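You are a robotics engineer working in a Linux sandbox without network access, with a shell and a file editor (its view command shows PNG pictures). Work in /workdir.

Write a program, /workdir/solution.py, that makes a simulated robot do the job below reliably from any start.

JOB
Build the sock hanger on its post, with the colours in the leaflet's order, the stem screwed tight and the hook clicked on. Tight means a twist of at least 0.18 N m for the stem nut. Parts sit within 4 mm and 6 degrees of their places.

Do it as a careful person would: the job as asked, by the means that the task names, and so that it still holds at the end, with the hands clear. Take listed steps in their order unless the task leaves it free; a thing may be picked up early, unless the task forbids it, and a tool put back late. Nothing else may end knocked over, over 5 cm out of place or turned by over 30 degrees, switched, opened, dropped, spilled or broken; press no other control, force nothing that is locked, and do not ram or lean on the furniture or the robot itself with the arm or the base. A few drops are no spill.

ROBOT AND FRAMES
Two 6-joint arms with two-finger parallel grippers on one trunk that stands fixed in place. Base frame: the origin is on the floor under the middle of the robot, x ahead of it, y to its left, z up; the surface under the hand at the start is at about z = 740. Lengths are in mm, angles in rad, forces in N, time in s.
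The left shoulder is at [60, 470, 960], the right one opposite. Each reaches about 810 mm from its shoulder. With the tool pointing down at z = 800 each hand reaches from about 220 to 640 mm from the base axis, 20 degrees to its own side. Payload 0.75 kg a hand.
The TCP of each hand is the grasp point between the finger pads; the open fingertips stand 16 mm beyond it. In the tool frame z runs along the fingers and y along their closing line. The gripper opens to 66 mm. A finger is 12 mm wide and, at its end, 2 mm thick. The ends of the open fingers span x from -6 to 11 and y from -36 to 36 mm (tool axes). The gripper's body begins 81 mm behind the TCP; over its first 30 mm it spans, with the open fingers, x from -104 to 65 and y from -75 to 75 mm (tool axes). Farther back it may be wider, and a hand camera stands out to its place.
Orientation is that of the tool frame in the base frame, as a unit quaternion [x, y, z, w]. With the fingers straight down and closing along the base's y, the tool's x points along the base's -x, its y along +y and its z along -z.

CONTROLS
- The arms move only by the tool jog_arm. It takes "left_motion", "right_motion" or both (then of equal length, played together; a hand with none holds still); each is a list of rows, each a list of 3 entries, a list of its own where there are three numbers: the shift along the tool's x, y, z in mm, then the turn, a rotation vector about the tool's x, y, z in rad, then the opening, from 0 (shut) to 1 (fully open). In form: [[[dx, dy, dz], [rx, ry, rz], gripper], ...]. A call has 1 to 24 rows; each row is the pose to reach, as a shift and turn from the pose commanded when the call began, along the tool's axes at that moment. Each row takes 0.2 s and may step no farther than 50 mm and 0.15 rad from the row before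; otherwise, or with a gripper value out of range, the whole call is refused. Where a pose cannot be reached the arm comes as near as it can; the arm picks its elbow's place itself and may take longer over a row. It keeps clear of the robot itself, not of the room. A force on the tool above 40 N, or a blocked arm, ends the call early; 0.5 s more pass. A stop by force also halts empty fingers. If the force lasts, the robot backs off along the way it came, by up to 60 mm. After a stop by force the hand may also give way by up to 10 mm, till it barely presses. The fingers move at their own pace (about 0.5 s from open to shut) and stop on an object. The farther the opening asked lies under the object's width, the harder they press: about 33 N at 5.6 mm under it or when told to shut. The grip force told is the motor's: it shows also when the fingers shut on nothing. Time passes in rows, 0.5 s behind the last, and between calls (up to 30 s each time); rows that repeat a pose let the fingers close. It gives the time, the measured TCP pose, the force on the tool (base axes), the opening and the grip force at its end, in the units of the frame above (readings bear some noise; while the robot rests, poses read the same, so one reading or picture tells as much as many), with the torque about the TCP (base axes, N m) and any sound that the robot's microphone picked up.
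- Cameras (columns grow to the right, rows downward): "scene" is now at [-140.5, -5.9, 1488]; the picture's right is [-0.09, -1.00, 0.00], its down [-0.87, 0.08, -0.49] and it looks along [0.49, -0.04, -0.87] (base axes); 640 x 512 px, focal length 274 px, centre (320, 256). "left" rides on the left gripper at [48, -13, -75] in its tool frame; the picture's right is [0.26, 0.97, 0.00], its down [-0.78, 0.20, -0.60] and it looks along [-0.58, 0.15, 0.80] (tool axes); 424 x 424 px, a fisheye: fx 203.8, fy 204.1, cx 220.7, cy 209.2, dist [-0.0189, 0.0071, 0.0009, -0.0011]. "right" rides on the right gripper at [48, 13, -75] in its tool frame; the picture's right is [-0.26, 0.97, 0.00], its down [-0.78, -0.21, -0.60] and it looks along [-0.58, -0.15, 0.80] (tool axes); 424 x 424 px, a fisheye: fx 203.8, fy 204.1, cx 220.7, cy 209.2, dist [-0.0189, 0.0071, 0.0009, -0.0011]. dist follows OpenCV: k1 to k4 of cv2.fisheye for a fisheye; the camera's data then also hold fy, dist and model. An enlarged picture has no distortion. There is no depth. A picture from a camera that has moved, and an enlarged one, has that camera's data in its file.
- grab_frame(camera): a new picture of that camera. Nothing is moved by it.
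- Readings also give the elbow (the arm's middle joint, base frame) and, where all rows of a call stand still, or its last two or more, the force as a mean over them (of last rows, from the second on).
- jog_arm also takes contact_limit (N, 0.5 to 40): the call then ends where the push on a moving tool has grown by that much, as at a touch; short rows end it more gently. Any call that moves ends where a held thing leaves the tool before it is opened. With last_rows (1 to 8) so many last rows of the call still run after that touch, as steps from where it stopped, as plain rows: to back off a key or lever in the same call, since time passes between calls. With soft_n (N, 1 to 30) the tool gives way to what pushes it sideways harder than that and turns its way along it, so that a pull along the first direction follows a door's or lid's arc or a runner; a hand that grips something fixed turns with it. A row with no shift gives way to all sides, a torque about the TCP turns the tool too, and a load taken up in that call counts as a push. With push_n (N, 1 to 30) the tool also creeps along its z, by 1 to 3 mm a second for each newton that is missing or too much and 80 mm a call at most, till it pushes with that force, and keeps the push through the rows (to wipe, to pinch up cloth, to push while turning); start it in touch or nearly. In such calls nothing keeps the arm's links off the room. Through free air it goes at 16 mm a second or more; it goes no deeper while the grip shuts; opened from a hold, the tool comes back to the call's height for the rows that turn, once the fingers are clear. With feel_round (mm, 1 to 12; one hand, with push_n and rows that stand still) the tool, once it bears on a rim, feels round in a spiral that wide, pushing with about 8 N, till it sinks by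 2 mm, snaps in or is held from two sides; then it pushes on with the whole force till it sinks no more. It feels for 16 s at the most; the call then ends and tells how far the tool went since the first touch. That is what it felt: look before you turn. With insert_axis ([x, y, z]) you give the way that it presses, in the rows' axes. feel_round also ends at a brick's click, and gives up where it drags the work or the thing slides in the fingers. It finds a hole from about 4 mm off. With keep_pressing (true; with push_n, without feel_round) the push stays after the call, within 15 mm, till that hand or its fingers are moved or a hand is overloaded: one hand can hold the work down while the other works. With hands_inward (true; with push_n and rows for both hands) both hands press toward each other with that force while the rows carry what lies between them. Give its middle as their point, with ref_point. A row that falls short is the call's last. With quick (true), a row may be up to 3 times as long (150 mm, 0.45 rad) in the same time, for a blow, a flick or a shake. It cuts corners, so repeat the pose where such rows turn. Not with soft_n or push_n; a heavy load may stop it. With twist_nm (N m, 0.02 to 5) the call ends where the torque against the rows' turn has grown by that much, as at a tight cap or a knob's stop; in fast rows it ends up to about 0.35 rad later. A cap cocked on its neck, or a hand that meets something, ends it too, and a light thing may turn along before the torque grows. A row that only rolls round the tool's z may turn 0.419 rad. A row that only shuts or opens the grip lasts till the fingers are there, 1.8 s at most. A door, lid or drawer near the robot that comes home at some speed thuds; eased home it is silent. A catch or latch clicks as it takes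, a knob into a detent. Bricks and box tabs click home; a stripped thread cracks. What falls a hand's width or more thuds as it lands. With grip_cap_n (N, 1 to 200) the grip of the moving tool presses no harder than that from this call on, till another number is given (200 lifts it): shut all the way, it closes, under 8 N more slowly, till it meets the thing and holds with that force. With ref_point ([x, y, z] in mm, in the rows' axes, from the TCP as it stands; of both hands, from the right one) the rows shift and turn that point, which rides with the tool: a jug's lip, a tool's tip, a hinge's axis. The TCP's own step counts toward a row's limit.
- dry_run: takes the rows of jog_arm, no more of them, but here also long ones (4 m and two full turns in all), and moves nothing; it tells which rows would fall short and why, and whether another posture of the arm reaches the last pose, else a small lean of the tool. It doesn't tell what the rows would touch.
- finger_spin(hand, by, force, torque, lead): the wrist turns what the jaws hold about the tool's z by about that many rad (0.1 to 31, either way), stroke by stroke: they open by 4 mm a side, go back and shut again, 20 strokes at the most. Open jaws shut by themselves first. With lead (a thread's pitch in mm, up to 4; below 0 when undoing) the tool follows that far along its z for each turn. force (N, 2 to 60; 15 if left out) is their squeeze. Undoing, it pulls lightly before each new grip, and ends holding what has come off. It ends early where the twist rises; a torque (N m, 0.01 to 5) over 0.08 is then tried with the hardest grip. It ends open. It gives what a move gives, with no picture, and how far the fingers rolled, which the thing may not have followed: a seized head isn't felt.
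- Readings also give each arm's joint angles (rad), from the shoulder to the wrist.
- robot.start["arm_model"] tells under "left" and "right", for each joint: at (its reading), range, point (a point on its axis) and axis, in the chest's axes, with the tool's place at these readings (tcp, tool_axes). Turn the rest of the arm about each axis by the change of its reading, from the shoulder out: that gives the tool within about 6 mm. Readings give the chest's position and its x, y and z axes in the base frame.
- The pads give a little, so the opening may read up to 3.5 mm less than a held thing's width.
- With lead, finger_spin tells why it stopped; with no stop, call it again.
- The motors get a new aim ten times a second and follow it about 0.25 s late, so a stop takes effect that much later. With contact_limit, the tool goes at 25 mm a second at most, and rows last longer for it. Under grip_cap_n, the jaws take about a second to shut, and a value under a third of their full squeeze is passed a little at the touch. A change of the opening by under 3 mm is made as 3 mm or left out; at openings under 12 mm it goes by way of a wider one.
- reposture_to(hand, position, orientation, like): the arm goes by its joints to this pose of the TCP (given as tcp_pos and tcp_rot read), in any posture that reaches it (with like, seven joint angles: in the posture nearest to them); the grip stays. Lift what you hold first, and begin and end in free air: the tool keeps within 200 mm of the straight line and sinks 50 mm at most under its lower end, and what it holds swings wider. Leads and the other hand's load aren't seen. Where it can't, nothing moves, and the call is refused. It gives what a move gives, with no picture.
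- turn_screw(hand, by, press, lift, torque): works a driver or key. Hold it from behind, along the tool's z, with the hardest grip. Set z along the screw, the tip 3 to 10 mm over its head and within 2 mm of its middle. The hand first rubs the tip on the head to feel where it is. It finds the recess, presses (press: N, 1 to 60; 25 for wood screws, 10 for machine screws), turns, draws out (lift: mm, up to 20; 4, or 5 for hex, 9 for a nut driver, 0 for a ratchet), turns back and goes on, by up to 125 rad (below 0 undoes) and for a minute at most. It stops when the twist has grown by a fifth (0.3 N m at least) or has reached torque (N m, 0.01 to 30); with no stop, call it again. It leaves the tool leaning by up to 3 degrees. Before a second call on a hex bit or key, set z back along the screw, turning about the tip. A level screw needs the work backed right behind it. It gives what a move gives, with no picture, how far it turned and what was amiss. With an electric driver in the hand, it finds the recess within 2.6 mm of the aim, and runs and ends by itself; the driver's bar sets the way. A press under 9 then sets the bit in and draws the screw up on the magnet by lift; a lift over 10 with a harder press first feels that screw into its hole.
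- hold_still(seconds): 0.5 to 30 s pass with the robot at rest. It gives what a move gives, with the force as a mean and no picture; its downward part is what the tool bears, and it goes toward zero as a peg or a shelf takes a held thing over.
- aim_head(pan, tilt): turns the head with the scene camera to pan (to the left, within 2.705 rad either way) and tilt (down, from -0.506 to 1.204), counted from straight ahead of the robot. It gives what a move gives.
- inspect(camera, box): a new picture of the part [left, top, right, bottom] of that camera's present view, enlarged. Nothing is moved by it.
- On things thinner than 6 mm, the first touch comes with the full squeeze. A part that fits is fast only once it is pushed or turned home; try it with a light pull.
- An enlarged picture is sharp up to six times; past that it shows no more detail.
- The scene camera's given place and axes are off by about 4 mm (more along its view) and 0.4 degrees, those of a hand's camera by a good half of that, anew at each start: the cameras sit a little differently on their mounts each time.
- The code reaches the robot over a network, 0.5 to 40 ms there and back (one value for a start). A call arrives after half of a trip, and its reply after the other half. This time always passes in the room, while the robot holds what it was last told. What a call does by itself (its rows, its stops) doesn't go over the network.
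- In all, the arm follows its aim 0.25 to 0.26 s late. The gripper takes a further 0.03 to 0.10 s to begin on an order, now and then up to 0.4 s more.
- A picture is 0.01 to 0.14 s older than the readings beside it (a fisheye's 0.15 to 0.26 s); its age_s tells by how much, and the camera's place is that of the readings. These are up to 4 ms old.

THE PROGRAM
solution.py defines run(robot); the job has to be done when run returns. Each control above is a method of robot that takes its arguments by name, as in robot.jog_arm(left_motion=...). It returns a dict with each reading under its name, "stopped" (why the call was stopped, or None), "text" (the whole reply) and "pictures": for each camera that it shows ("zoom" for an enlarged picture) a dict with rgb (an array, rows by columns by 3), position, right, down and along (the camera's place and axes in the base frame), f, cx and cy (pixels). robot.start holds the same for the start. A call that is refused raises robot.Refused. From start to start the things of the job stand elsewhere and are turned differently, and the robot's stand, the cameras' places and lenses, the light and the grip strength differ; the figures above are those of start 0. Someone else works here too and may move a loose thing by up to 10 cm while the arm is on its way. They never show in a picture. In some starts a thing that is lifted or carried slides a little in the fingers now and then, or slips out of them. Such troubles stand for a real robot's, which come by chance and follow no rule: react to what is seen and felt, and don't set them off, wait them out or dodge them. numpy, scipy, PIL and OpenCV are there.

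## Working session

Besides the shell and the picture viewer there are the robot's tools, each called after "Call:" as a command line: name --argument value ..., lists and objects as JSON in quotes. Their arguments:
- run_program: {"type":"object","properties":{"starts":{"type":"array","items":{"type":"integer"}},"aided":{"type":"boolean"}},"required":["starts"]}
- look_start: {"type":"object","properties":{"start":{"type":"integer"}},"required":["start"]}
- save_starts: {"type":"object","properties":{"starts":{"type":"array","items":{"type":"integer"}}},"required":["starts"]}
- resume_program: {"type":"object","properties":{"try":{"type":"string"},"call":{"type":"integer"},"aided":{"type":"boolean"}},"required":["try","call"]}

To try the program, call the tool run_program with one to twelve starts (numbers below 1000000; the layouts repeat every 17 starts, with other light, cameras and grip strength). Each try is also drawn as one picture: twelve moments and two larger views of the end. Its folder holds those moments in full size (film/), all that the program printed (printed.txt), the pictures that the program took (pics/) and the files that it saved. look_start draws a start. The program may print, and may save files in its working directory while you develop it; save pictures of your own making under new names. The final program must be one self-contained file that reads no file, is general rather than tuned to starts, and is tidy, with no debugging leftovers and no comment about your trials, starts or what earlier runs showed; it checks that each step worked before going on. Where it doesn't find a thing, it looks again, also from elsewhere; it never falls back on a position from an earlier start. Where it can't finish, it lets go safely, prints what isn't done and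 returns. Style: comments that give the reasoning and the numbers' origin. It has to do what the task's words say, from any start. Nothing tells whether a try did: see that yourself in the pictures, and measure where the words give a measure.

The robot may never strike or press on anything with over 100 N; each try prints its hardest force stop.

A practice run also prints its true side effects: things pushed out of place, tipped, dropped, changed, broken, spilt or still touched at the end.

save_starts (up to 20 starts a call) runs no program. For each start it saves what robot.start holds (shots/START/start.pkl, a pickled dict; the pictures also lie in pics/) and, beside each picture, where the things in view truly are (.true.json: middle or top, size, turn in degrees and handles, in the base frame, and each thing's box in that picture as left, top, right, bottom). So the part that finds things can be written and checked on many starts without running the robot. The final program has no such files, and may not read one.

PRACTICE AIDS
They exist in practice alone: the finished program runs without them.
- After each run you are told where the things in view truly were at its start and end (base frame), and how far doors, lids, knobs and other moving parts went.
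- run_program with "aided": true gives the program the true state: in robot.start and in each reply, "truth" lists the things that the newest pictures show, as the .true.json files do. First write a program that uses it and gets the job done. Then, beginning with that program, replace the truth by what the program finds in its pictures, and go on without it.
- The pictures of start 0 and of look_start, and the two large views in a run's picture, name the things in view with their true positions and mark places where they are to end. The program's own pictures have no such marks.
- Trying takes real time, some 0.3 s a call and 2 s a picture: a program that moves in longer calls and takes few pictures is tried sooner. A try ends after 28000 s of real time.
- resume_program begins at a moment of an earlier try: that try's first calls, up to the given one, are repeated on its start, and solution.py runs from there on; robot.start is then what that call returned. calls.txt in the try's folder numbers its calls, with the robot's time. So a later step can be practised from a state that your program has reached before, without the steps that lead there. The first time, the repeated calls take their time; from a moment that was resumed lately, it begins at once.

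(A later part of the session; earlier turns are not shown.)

```bash
cd /workdir && tail -22 runs/023_start109/say.txt | cut -c1-220; echo ======; sed -n '/plan disc/,$p' runs/023_start105/say.txt | awk '/plan disc/{n++} n>=2' | cut -c1-230 | head -120
```

```text
 512 measure [0.62 0.76 0.77 0.63] [ 82 133 135 139] tool [-1.24 -0.48 -0.54] mm [-0.03  0.59 -0.04] deg part [1.24 0.57 2.92] mm [ 1.04 -0.97  0.57] deg
 518 measure [0.59 0.68 0.77 0.69] [ 83  89 129 127] tool [-0.05  0.18  0.06] mm [-0.01 -0.01  0.05] deg part [-0.8  -0.94  0.44] mm [-1.03  0.63 -0.06] deg
 529   deep [-1.62  0.81 12.1 ] mm [0.17 0.32 0.04] deg
 530 measure [0.61 0.7  0.74 0.71] [ 75  60  90 115] tool [-1.08  0.47 -0.19] mm [-0.02 -0.01  0.15] deg part [-0.36 -1.25 -1.58] mm [-2.82  1.13 -0.13] deg
 537 measure [0.72 0.7  0.7  0.72] [ 92  89  80 116] tool [-0.61  0.24 -0.36] mm [ 0.08 -0.03 -0.01] deg part [-0.17 -0.73  0.12] mm [ 0.93 -1.01 -0.17] deg
 537   seated pink peg arm True [0.63 0.41 0.13] mm [ 0.04  1.37 -0.16] deg
 537 plan pink peg arm left [3,9/-5t] 2.5 
 546 sight pink peg arm 2 0.77 [-2.19 -2.62  2.92] mm [-0.35  0.26  0.33] deg
 550 close left width 10.8 [ 0.38 -0.25  0.76] mm [-0.34  0.12  0.16] deg
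 552 way 0 [inf]
 563 TROUBLE no free way for the left hand
 571 way 0 [inf]
 572 TROUBLE no free way for the left hand
 581 way 0 [inf]
 582 TROUBLE no free way for the left hand
 590 way 0 [inf]
 592 TROUBLE no free way for the left hand
 600 way 0 [inf]
 602 TROUBLE no free way for the left hand
 610 way 0 [inf]
 611 TROUBLE no free way for the left hand
 630 END ['pink peg arm', 'disc', 'stem nut', 'hook']
======
 716 plan disc right [0,13/+14o] 0.5 
 724 sight disc 2 0.79 [ 2.64  0.74 -2.18] mm [-0.89 -0.4  -0.01] deg
 730 close right width 26.8 [0.96 1.13 0.87] mm [-0.17  0.11 -0.1 ] deg
 732 way 6 [0.25 0.27 0.27 0.29 0.32 0.33 0.56 0.58 0.61]
 745 watch [  0  15 200 -90] 2.3
 755 measure [0.74 0.17 0.   0.55] [129 186   0  40] tool [-4.68 -0.94  2.95] mm [ 1.61 -1.48  0.03] deg part [1.1  1.97 1.09] mm [0.43 0.26 0.13] deg
 761 measure [0.72 0.18 0.   0.48] [129 184   0  25] tool [-11.55  -3.06   2.95] mm [-0.92 -1.2  -0.01] deg part [-0.12 -0.54  0.05] mm [-0.11  0.05 -0.04] deg
 761 TROUBLE the cameras do not find the disc over its seat
 778 way 11 [0.3  0.37 0.41 0.43 0.64 0.64 0.65]
 788 watch [270  15 200   0] 2.3
 795 measure [0.77 0.59 0.   0.54] [129 193   0  44] tool [1.14 0.82 1.57] mm [-0.43 -0.48  0.03] deg part [ 1.07 -0.33  0.31] mm [ 0.03 -0.22 -0.08] deg
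 801 measure [0.78 0.69 0.   0.56] [129 192   0  27] tool [ 0.17 -1.08 -0.66] mm [-0.3  -0.31  0.  ] deg part [-0.19  0.26 -0.35] mm [0.   0.1  0.03] deg
 806   deep [ 0.11 -0.49 23.39] mm [ -0.07   0.18 110.08] deg
 807 measure [0.79 0.66 0.   0.  ] [129 190   0   0] tool [ 0.16 -0.1  -0.12] mm [-0.27  0.01  0.  ] deg part [ 0.35 -0.13  0.2 ] mm [-0.03 -0.13 -0.03] deg
 828   felt right_elbow: [258.9, -307.0, 1124.9]
right joints allow a turn about the tool's z of: [0.349, -5.585]
the right tool went since the first touch: [-1.9, 0.7, -0.5]
chest position: [-0.1, 0.2, 959.9]
chest axes: [[1.0, 0.0, 0.0002], [0.0, 1.0, 0.0], [-0.0002, 0.0, 1.0]]
head pan, tilt: [-0.103, 1.056]
 829 measure [0.79 0.75 0.   0.54] [111 141   0  29] tool [ 0.01 -0.3  -0.58] mm [ 0.02 -0.82  0.33] deg part [-0.19 -0.62  0.24] mm [-1.73  1.05 -0.02] deg
 836 measure [0.77 0.69 0.   0.41] [160 170   0  29] tool [-0.52  0.82 -0.5 ] mm [ 0.18  0.62 -0.05] deg part [ 0.14 -0.86 -0.08] mm [-0.33 -0.54 -0.89] deg
 836   seated disc False [0.01 0.   0.53] mm [ -0.   0. 110.] deg
 850 watch [285  35 200 -90] 2.3
 856 measure [0.7  0.66 0.43 0.43] [154 153  17  34] tool [-0.77 -0.97  0.64] mm [ 0.88 -1.26 -0.61] deg part [ 0.04 -0.75 -0.35] mm [-0.24 -0.37  1.33] deg
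 862 measure [0.69 0.69 0.41 0.43] [172 154  31  36] tool [-0.76 -0.45  0.05] mm [ 0.34 -0.4  -0.44] deg part [-0.04 -0.93 -0.81] mm [ 0.45 -0.39  1.6 ] deg
 862   seated disc False [0.01 0.   0.53] mm [ -0.   0. 110.] deg
 870 watch [285  35 200 -90] 2.3
 876 measure [0.71 0.67 0.48 0.45] [157 152  18  34] tool [-0.89 -0.67  0.39] mm [ 1.14 -1.17 -0.44] deg part [ 0.04 -0.69 -0.4 ] mm [ 0.01 -0.31  1.77] deg
 883 measure [0.7  0.7  0.39 0.42] [174 153  31  36] tool [-0.53 -0.24 -0.84] mm [ 0.85 -0.51 -0.3 ] deg part [-0.07 -0.91 -1.02] mm [ 0.92 -0.36  2.31] deg
 883   seated disc False [0.01 0.   0.53] mm [ -0.   0. 110.] deg
 890 watch [285  35 200 -90] 2.3
 896 measure [0.71 0.68 0.48 0.44] [161 154  24  36] tool [-0.82 -0.79  0.47] mm [ 1.13 -0.99 -0.09] deg part [-0.16 -0.76 -0.45] mm [-0.04 -0.22  0.99] deg
 905 measure [0.7  0.68 0.39 0.42] [177 153  33  36] tool [-0.48  0.25 -0.59] mm [ 0.46 -0.33 -0.32] deg part [-0.12 -0.99 -0.9 ] mm [ 0.43 -0.12  1.16] deg
 905   seated disc False [0.01 0.   0.53] mm [ -0.   0. 110.] deg
 905 TROUBLE the disc is not all the way down
 922 measure [0.62 0.72 0.2  0.34] [19 67  2  4] tool [ 3.55 -2.68  4.41] mm [-0.65  0.52 -3.63] deg part [ 0.15 -0.66 -0.71] mm [ 0.23 -0.02  0.41] deg
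 922   seated disc False [0.01 0.   0.53] mm [ -0.   0. 110.] deg
 929 watch [285  35 200 -90] 2.3
 935 measure [0.69 0.7  0.46 0.46] [153 154  16  33] tool [-1.19 -0.83  0.56] mm [ 0.76 -1.19 -0.03] deg part [-0.13 -0.62 -0.39] mm [-0.37 -0.29  2.7 ] deg
 941 measure [0.71 0.67 0.41 0.43] [167 156  29  36] tool [-0.79 -0.43  0.67] mm [ 1.03 -0.87 -0.5 ] deg part [ 0.12 -0.61 -0.47] mm [ 0.14 -0.49 -0.27] deg
 941   seated disc False [0.01 0.   0.53] mm [ -0.   0. 110.] deg
 949 watch [285  35 200 -90] 2.3
 955 measure [0.7  0.68 0.49 0.38] [148 152  18  34] tool [-0.86 -0.47  0.16] mm [ 0.72 -1.02 -0.43] deg part [ 0.14 -0.5  -0.66] mm [-0.47 -0.17  1.86] deg
 963 measure [0.71 0.67 0.41 0.42] [171 153  34  36] tool [-0.38 -0.05 -0.48] mm [ 0.61 -0.57 -0.58] deg part [ 0.13 -0.78 -0.99] mm [ 0.69 -0.42  2.54] deg
 963   seated disc False [0.01 0.   0.53] mm [ -0.   0. 110.] deg
 970 watch [285  35 200 -90] 2.3
 977 measure [0.7  0.2  0.49 0.16] [142 151  17  31] tool [-0.91 -0.12 -0.26] mm [ 1.13 -1.07 -0.22] deg part [ 0.77  0.65 -2.74] mm [ 0.54 -0.36 -2.92] deg
 986 measure [0.7  0.67 0.4  0.43] [172 154  31  36] tool [-0.35  0.03 -0.76] mm [ 0.39 -0.46 -0.5 ] deg part [-0.13 -1.01 -0.89] mm [ 0.45 -0.25  1.8 ] deg
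 986   seated disc False [0.01 0.   0.53] mm [ -0.   0. 110.] deg
 986 TROUBLE the disc is not all the way down
1004 measure [0.44 0.72 0.   0.34] [ 7 65  0  4] tool [ 3.03 -1.32  5.41] mm [-0.61 -0.7  -0.36] deg part [ 0.12 -0.62 -0.64] mm [ 0.52 -0.05  0.15] deg
1004   seated disc False [0.01 0.   0.53] mm [ -0.   0. 110.] deg
1010 watch [285  35 200 -90] 2.3
1016 measure [0.7  0.71 0.48 0.42] [152 153  17  37] tool [-1.01 -0.69  0.45] mm [ 0.88 -1.12 -0.39] deg part [-0.13 -0.74 -0.54] mm [-0.24 -0.34  2.63] deg
1024 measure [0.7  0.67 0.41 0.42] [171 153  30  36] tool [-0.82 -0.29 -0.27] mm [ 0.03 -0.3  -0.58] deg part [-0.12 -0.98 -0.7 ] mm [ 0.03 -0.18 -0.36] deg
1024   seated disc False [0.01 0.   0.53] mm [ -0.   0. 110.] deg
1031 watch [285  35 200 -90] 2.3
1037 measure [0.69 0.67 0.44 0.37] [156 153  19  35] tool [-0.84 -0.58  0.35] mm [ 1.   -1.14 -0.49] deg part [ 0.06 -0.52 -0.73] mm [-0.13 -0.25  0.41] deg
1046 measure [0.7  0.68 0.4  0.43] [171 155  31  36] tool [-0.35  0.22 -0.68] mm [ 0.72 -0.53 -0.45] deg part [ 0.1  -0.73 -1.  ] mm [ 0.78 -0.38  2.3 ] deg
1046   seated disc False [0.01 0.   0.53] mm [ -0.   0. 110.] deg
1053 watch [285  35 200 -90] 2.3
1059 measure [0.7  0.66 0.47 0.43] [155 153  23  34] tool [-0.75 -0.62  0.72] mm [ 1.18 -1.03 -0.29] deg part [ 0.19 -0.43 -0.43] mm [ 0.01 -0.27  1.49] deg
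1068 measure [0.71 0.67 0.39 0.43] [170 153  33  36] tool [-0.28  0.22 -0.71] mm [ 0.53 -0.34 -0.08] deg part [-0.27 -0.72 -0.92] mm [ 0.55 -0.15  1.07] deg
1068   seated disc False [0.01 0.   0.53] mm [ -0.   0. 110.] deg
1068 TROUBLE the disc is not all the way down
1085 measure [0.   0.72 0.   0.34] [ 0 65  0  4] tool [7.17 1.08 4.16] mm [ 0.26  0.48 -0.88] deg part [ 0.33  0.09 -1.32] mm [-0.32 -0.13  0.19] deg
1085   seated disc False [0.01 0.   0.53] mm [ -0.   0. 110.] deg
1091 watch [285  35 200 -90] 2.3
1097 measure [0.7  0.71 0.51 0.45] [152 157  16  34] tool [-1.1  -0.75  0.6 ] mm [ 0.83 -1.16  0.02] deg part [-0.26 -0.4  -0.29] mm [-0.28 -0.44  2.82] deg
1106 measure [0.7  0.68 0.42 0.44] [171 154  36  37] tool [ 0.95  0.6  -1.34] mm [-0.04  0.1  -1.05] deg part [ 0.29 -0.38 -0.67] mm [ 1.07 -0.39 -0.4 ] deg
1106   seated disc False [-0.26 -0.4   0.25] mm [ -0.58  -0.05 112.83] deg
1115 watch [270  15 200   0] 2.2
1122 measure [0.71 0.61 0.44 0.34] [160 168  22  39] tool [-0.98 -0.05  1.21] mm [ 0.09 -1.43  0.1 ] deg part [-0.02 -0.08  0.33] mm [-0.21  0.42 -0.68] deg
1129 measure [0.7  0.63 0.5  0.36] [186 173  37  40] tool [-1.14  0.21  1.61] mm [ 0.3  -0.78  0.33] deg part [0.16 0.04 0.45] mm [-0.15  0.41 -1.93] deg
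1129   seated disc False [-0.26 -0.4   0.25] mm [ -0.58  -0.05 112.83] deg
1138 watch [270  15 200   0] 2.2
1144 measure [0.69 0.6  0.52 0.38] [150 168  12  40] tool [-1.11  0.51  1.14] mm [-0.3  -1.54  0.29] deg part [-0.08  0.21  0.52] mm [-0.46  0.47  0.35] deg
1155 measure [0.7  0.61 0.51 0.36] [165 173  28  40] tool [ 0.19  0.01 -0.  ] mm [ 0.94  0.23 -0.05] deg part [ 0.1  -0.1  -0.41] mm [ 0.63 -0.07  0.16] deg
1155   seated disc True [-0.24 -0.3   0.36] mm [ -0.08   0.04 113.33] deg
1155 plan stem nut right [-1,33/+64t] 1.8 
1162 sight stem nut 2 0.75 [-2.97  0.97  0.43] mm [ 0.47 -0.21  0.38] deg
1169 close right width 25.9 [-0.38 -1.64  1.09] mm [ 0.32 -0.01  0.09] deg
1171 way 7 [0.28 0.28 0.28 0.28 0.28 0.28 0.34 0.37 0.64 0.74 0.94 1.04]
1183 watch [345  15 200  90] 1.7
1191 measure [0.75 0.76 0.73 0.65 0.59 0.27] [181 214 162 157  33  31] tool [0.41 0.64 0.45] mm [ 1.24 -0.18  0.4 ] deg part [0.34 0.68 0.88] mm [ 0.59  0.04 -0.02] deg
1197 measure [0.75 0.75 0.75 0.65 0.53 0.28] [178 207 157 158  19  17] tool [-0.21 -0.37 -0.01] mm [-0.07 -0.18 -0.13] deg part [-0.41  0.31  0.  ] mm [ 0.3   0.18 -0.01] deg
1203   deep [-0.52 -0.34  7.48] mm [ 0.14  0.51 69.8 ] deg
1204 measure [0.74 0.73 0.76 0.64 0.27 0.23] [178 202 150 149   4   3] tool [-0.39 -0.13  0.48] mm [-0.26 -0.46 -0.62] deg part [0.82 0.28 0.07] mm [ 0.12 -0.57  0.01] deg
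1210 measure [0.74 0.75 0.73 0.61 0.   0.26] [156 236 152 150   0   3] tool [-0.16  0.6  -0.22] mm [-1.07  0.57  0.38] deg part [ 0.42 -0.28 -0.19] mm [-0.59 -0.92  0.25] deg
1222 stroke right 17 lean 35 left 7.9
1234   frictions [ 0.1   0.15  0.14  0.12  0.07  0.03  0.03 -0.02  0.    0.04  0.13  0.13  0.11  0.12  0.16  0.13]
1244   twists 7.4 [0.04] 26.2 [-1.12 -0.02 -1.77]
1255   twists 7.0 [0.1] 25.9 [-1.03 -0.3  -2.3 ]
1266   twists 6.6 [0.12] 26.3 [-0.33  0.08 -2.29]
1278   twists 6.1 [0.02] 26.5 [-0.92  0.2  -1.83]
1289   twists 5.7 [0.05] 26.2 [-1.12 -0.27 -2.5 ]
1300   twists 5.2 [0.03] 26.0 [-0.91  0.11 -2.01]
1311   twists 4.8 [0.05] 26.4 [-1.33  0.1  -5.17]
1322   twists 4.3 [0.04] 26.4 [-0.72 -0.   -2.11]
1333   twists 3.9 [0.04] 26.0 [-0.86 -0.12 -1.84]
1344   twists 3.4 [0.05] 26.2 [-0.96 -0.18 -1.91]
1355   twists 3.0 [0.04] 26.5 [-0.84  0.02 -1.45]
1366   twists 2.6 [0.04] 26.4 [-1.13  0.2  -2.11]
1377   twists 2.1 [0.03] 25.9 [-0.6  -0.05 -2.78]
1388   twists 1.7 [0.05] 26.2 [-1.34  0.26 -5.42]
1400   twists 1.2 [0.09] 26.5 [-0.69 -0.07 -1.56]
1419   twists 0.8 [ 0.09  0.05  0.02  0.02  0.06  0.1   0.03  0.05  0.02  0.   -0.03 -0.04  0.04  0.08  0.   -0.02] 26.2 [-1.68  0.2  -4.16]
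1438   twists 0.3 [ 0.09  0.04  0.05 -0.02  0.04  0.1   0.09  0.05  0.05  0.08 -0.01  0.05  0.08  0.15  0.27  0.43] 25.9 [-0.86  0.14 -1.23]
1442 watch [270  15 200   0] 3.2
1448 measure [0.67 0.7  0.69 0.67 0.69 0.12] [102 140 145 153  31   1] tool [-0.36 -0.46 -1.39] mm [ 0.21 -1.03  1.12] deg part [-0.36 -0.5  -0.48] mm [0.63 0.16 1.06] deg
1448   seated stem nut True [-0.36 -0.5  -0.47] mm [0.64 0.17 1.05] deg
1448 plan hook right [0,12/-0t] 0.5 
1454 sight hook 2 0.80 [-2.06  0.72  0.6 ] mm [ 0.14 -1.36 -0.69] deg
1460 close right width 17.0 [0.17 0.21 0.47] mm [-0.21 -0.01 -0.03] deg
1462 way 9 [0.21 0.22 0.22 0.22 0.23 0.23 0.23 0.29 0.4  0.4  0.78 0.79 1.03]
1474 watch [270  15 200 -90] 3.3
1479 measure [0.46 0.55 0.63 0.72 0.55 0.75] [ 99 157  52 171  10 142] tool [-0.39 -0.89  2.72] mm [-0.7  -0.18 -1.29] deg part [-0.19  0.8   1.91] mm [-0.39 -0.01 -0.29] deg
1483 measure [0.44 0.41 0.62 0.64 0.23 0.72] [113 162  38 152   2 145] tool [ 0.1  -0.95 -1.33] mm [ 0.46 -0.09 -0.1 ] deg part [ 0.21  0.83 -0.44] mm [0.26 0.01 0.06] deg
1483 TROUBLE the cameras do not find the hook over its seat
```

```bash
cd /workdir && for s in 111 104; do echo == $s; sed -n '/stroke/,$p' runs/023_start$s/say.txt | cut -c1-200 | grep -v "twists [2-9]"; done
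```

```text
== 111
 878 stroke right 21 lean 30 left 8.3
 893   frictions [ 0.17  0.13  0.06  0.06  0.05  0.04  0.03  0.01 -0.02 -0.05  0.08  0.06  0.08  0.06  0.13  0.1   0.08  0.13  0.1   0.14]
1043   twists 1.6 [0.08] 26.1 [ 0.37  0.61 -4.69]
1055   twists 1.0 [0.01] 26.4 [ 0.44  0.21 -1.59]
1073   twists 0.5 [0.02 0.05 0.06 0.14 0.06 0.1  0.06 0.03 0.05 0.12 0.18 0.36 0.5 ] 26.4 [-0.56 -2.06 -1.72]
1076 watch [270  15 200 -90] 2.7
1081 measure [0.69 0.59 0.67 0.69 0.58 0.  ] [113 178 146 147  12   0] tool [-1.15  0.81  1.66] mm [-0.13 -0.75  1.8 ] deg part [ 0.47  0.98 -0.23] mm [-0.73 -0.59 -0.46] deg
1081   seated stem nut True [ 0.47  0.97 -0.24] mm [-0.74 -0.59 -0.46] deg
1081 plan hook right [0,12/-180o] 3.8 
1092 sight hook 2 0.75 [-3.21 -1.06  2.27] mm [-0.38 -0.39  0.8 ] deg
1098 close right width 17.1 [ 1.35 -0.36 -0.41] mm [-0.19  0.18 -0.15] deg
1112 plan hook right [0,14/-14t] 1.1 
1120 sight hook 2 0.74 [ 0.06 -2.73  0.98] mm [ 0.85  0.04 -1.1 ] deg
1127 close right width 16.8 [ 1.73 -0.39  0.12] mm [0.07 0.12 0.19] deg
1129 way 11 [0.32 0.32 0.32 0.32 0.32 0.32 0.32 0.32 0.36 0.37 0.43 0.63 0.98]
1141 watch [255  15 200   0] 2.8
1147 measure [0.75 0.54 0.5  0.72 0.   0.74] [ 69 126  39 171   0  98] tool [ 0.09 -1.28  0.14] mm [ 1.46  0.05 -0.58] deg part [-1.56  1.22  0.83] mm [0.21 0.05 0.52] deg
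1153 measure [0.74 0.5  0.53 0.7  0.   0.74] [ 69 129  33 151   0  93] tool [ 0.43  0.83 -0.53] mm [ 0.41 -0.23  1.16] deg part [-0.28 -0.28 -0.05] mm [-0.02  0.03  0.49] deg
1159   deep [-0.46 -0.87  3.61] mm [ -0.25   0.35 110.19] deg
1160 measure [0.73 0.53 0.51 0.65 0.   0.73] [ 67 130  24 119   0  92] tool [-0.28  0.09  0.47] mm [-0.66  0.24  0.89] deg part [ 0.13  0.03 -0.56] mm [-0.04  0.11  0.02] deg
1163   push 6 [ 0.3   0.17 -0.29] [4.0, 9.0, 12.2] 16.8
1164   push 9 [ 0.01 -0.18 -0.25] [1.5, 3.2, 13.1] 16.8
1165   push 12 [-0.06 -0.27 -0.36] [2.4, 5.1, 17.9] 16.8
1166 HEARD snap None
1166   push 15 [ 0.27 -0.29 -1.38] [5.5, 7.0, 20.3] 16.8
1172 measure [0.75 0.61 0.54 0.71 0.71 0.72] [139 136  80 108  32  90] tool [-0.22 -0.57  0.36] mm [ 0.22 -0.54 -0.05] deg part [-0.07 -0.41 -0.99] mm [ 0.97 -0.37 -0.32] deg
1172   seated hook True [-0.07 -0.44  0.14] mm [  0.29  -1.18 109.68] deg
1183 END []
== 104
 809 stroke right 32 lean 20 left 6.8
 831   frictions [ 0.13  0.15  0.11  0.16  0.18  0.13  0.15  0.08  0.06  0.05  0.06  0.04  0.06  0.01 -0.01 -0.02 -0.02 -0.03 -0.02  0.06  0.04  0.07  0.04  0.06  0.03  0.05  0.09  0.14  0.09  0.15  0
 939   twists 1.6 [0.03] 26.5 [-0.79  1.61 -2.7 ]
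 972   twists 0.8 [ 0.07  0.02  0.04  0.05  0.03  0.03  0.04  0.05  0.06  0.05  0.03  0.07  0.03  0.06  0.06  0.04  0.01  0.04  0.07 -0.04  0.05  0.    0.03  0.02  0.07  0.07  0.04 -0.01  0.06 -0.02  
1005   twists -0.1 [ 0.04  0.01  0.06  0.03  0.02  0.07  0.04  0.04  0.04  0.08  0.04  0.07  0.04  0.05  0.08  0.08  0.07  0.06  0.06 -0.01  0.06  0.02  0.06  0.06  0.05  0.15  0.03 -0.01  0.06  0.   
1033   twists -0.9 [ 0.05  0.06  0.05  0.01  0.01  0.07  0.05  0.04  0.01  0.08  0.04  0.08 -0.01  0.    0.03  0.04  0.01  0.05  0.07  0.01  0.08  0.13  0.3   0.43] 25.9 [-0.3   0.14 -4.71]
1036 watch [255  15 200   0] 2.6
1042 measure [0.51 0.76 0.48 0.7  0.47 0.  ] [115 116 169 152  36   0] tool [-0.81  0.68  2.35] mm [-0.76 -1.7   2.29] deg part [ 0.28  0.28 -0.09] mm [ 0.23 -1.08  0.98] deg
1042   seated stem nut True [ 0.28  0.28 -0.08] mm [ 0.22 -1.08  0.99] deg
1042 plan hook right [-0,12/+30t] 0.5 
1051 sight hook 2 0.75 [-2.46  2.56 -0.27] mm [-12.47 -10.74  -1.52] deg
1051 plan hook right [0,12/-0o] 0.6 
1055 sight hook 2 0.73 [ 0.58  0.59 -0.51] mm [-0.78  0.1   0.14] deg
1061 close right width 17.0 [-0.16 -0.65 -0.51] mm [ 0.03 -0.15  0.15] deg
1062 way 9 [0.22 0.22 0.22 0.22 0.22 0.22 0.23 0.23 0.23 0.23 0.23 0.23 0.23 0.23 0.28 0.29 0.75 0.76 1.11]
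1074 watch [255  15 200   0] 3.4
1080 measure [0.61 0.62 0.79 0.75 0.75 0.75] [204 110 181 172  86  96] tool [ 0.6  -0.03  0.08] mm [ 0.09 -0.62  0.62] deg part [-0.84 -0.28  1.76] mm [-0.5   0.18  0.17] deg
1086 measure [0.6  0.62 0.75 0.74 0.75 0.73] [202 122 191 154 102  88] tool [-0.06  0.19  0.01] mm [-0.05 -0.05 -0.51] deg part [-0.38  0.32  0.2 ] mm [ 0.12  0.46 -0.5 ] deg
1089   deep [ 0.41  0.74 12.6 ] mm [-0.04 -0.86 90.07] deg
1090 measure [0.66 0.64 0.76 0.73 0.75 0.72] [194 123 171 145 104  88] tool [-1.05 -0.54 -0.09] mm [ 0.31 -0.4  -0.36] deg part [ 0.08 -0.04 -0.04] mm [-0.05 -0.06 -0.34] deg
1095 HEARD None stopped in row 2 (right hand): it sank and bears again, or is held from two sides; the commanded pose is now the measured one
1095   felt the first touch: [-0.8, -1.0, -11.5]
chest position: [-0.0, -0.2, 960.1]
chest axes: [[1.0, 0.0, 0.0001], [0.0, 1.0, 0.0], [-0.0001, 0.0, 1.0]]
head pan, tilt: [-0.202, 0.84]
stopped in row 2 (right hand): it sank and bears again, or is held from two sides; the commanded pose is now the measured one
1096 measure [0.56 0.6  0.76 0.72 0.71 0.73] [104 122 168 112  69  85] tool [-0.77 -0.45 -0.19] mm [ 0.09 -0.32 -0.38] deg part [0.42 0.23 0.09] mm [-0.05 -0.19 -0.08] deg
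1100   push 6 [ 0.03 -0.16 -0.58] [-1.1, 2.0, 10.6] 17.0
1101   push 9 [-0.29 -0.29 -0.9 ] [-3.0, -0.6, 13.8] 17.0
1102   push 12 [-0.32 -0.48 -1.16] [-1.4, 0.9, 17.4] 17.0
1103 HEARD snap None
1103   push 15 [-0.48 -0.98 -2.24] [-2.9, -0.2, 18.6] 17.0
1108 measure [0.48 0.68 0.73 0.74 0.71 0.75] [162 172 127 109  63  86] tool [0.61 0.49 0.81] mm [-0.47  0.28 -0.41] deg part [-0.6  -0.08 -1.29] mm [ 0.02 -1.08  0.45] deg
1108   seated hook True [-0.63 -0.08  0.75] mm [-0.84 -0.86 90.45] deg
1118 END []
```

```bash
cd /workdir; ls; wc -l src/*.py; ls dev; ls -d runs/* 2>/dev/null | tail -20
```

```text
dev
pics
runs
shots
solution.py
src
start0
view_all.py
   106 src/a_geometry.py
   451 src/b_vision.py
   296 src/c_arm.py
   133 src/d_parts.py
   174 src/e_world.py
   178 src/f_survey.py
   226 src/g_grasps.py
   309 src/h_handling.py
   230 src/i_mounting.py
   101 src/j_job.py
  2204 total
a1.py
a10.py
a11.py
a12.py
a13.py
a14.py
a2.py
a3.py
a4.py
a5.py
a6.py
a7.py
a8.py
a9.py
base.py
build.py
calib.py
e1.py
e10.py
e11.py
e12.py
e13.py
e2.py
e3.py
e4.py
e5.py
e6.py
e7.py
e8.py
e9.py
ed.py
fake.py
fing.py
fing2.py
k1.py
kin.py
lib0.py
mont.py
resume.py
see.py
show.py
showm.py
shows.py
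spy.py
t1.py
t10.py
t11.py
t12.py
t13.py
t14.py
t15.py
t2.py
t3.py
t4.py
t5.py
t6.py
t7.py
t8.py
t9.py
worlds.pkl
runs/016_start0
runs/016_start3
runs/016_start5
runs/016_start9
runs/017_start1
runs/017_start10
runs/017_start3
runs/017_start9
runs/018_start1
runs/018_start10
runs/018_start3
runs/018_start9
runs/019_start1
runs/020_start1
runs/021_start1
runs/022_start1
runs/023_start104
runs/023_start105
runs/023_start109
runs/023_start111
```

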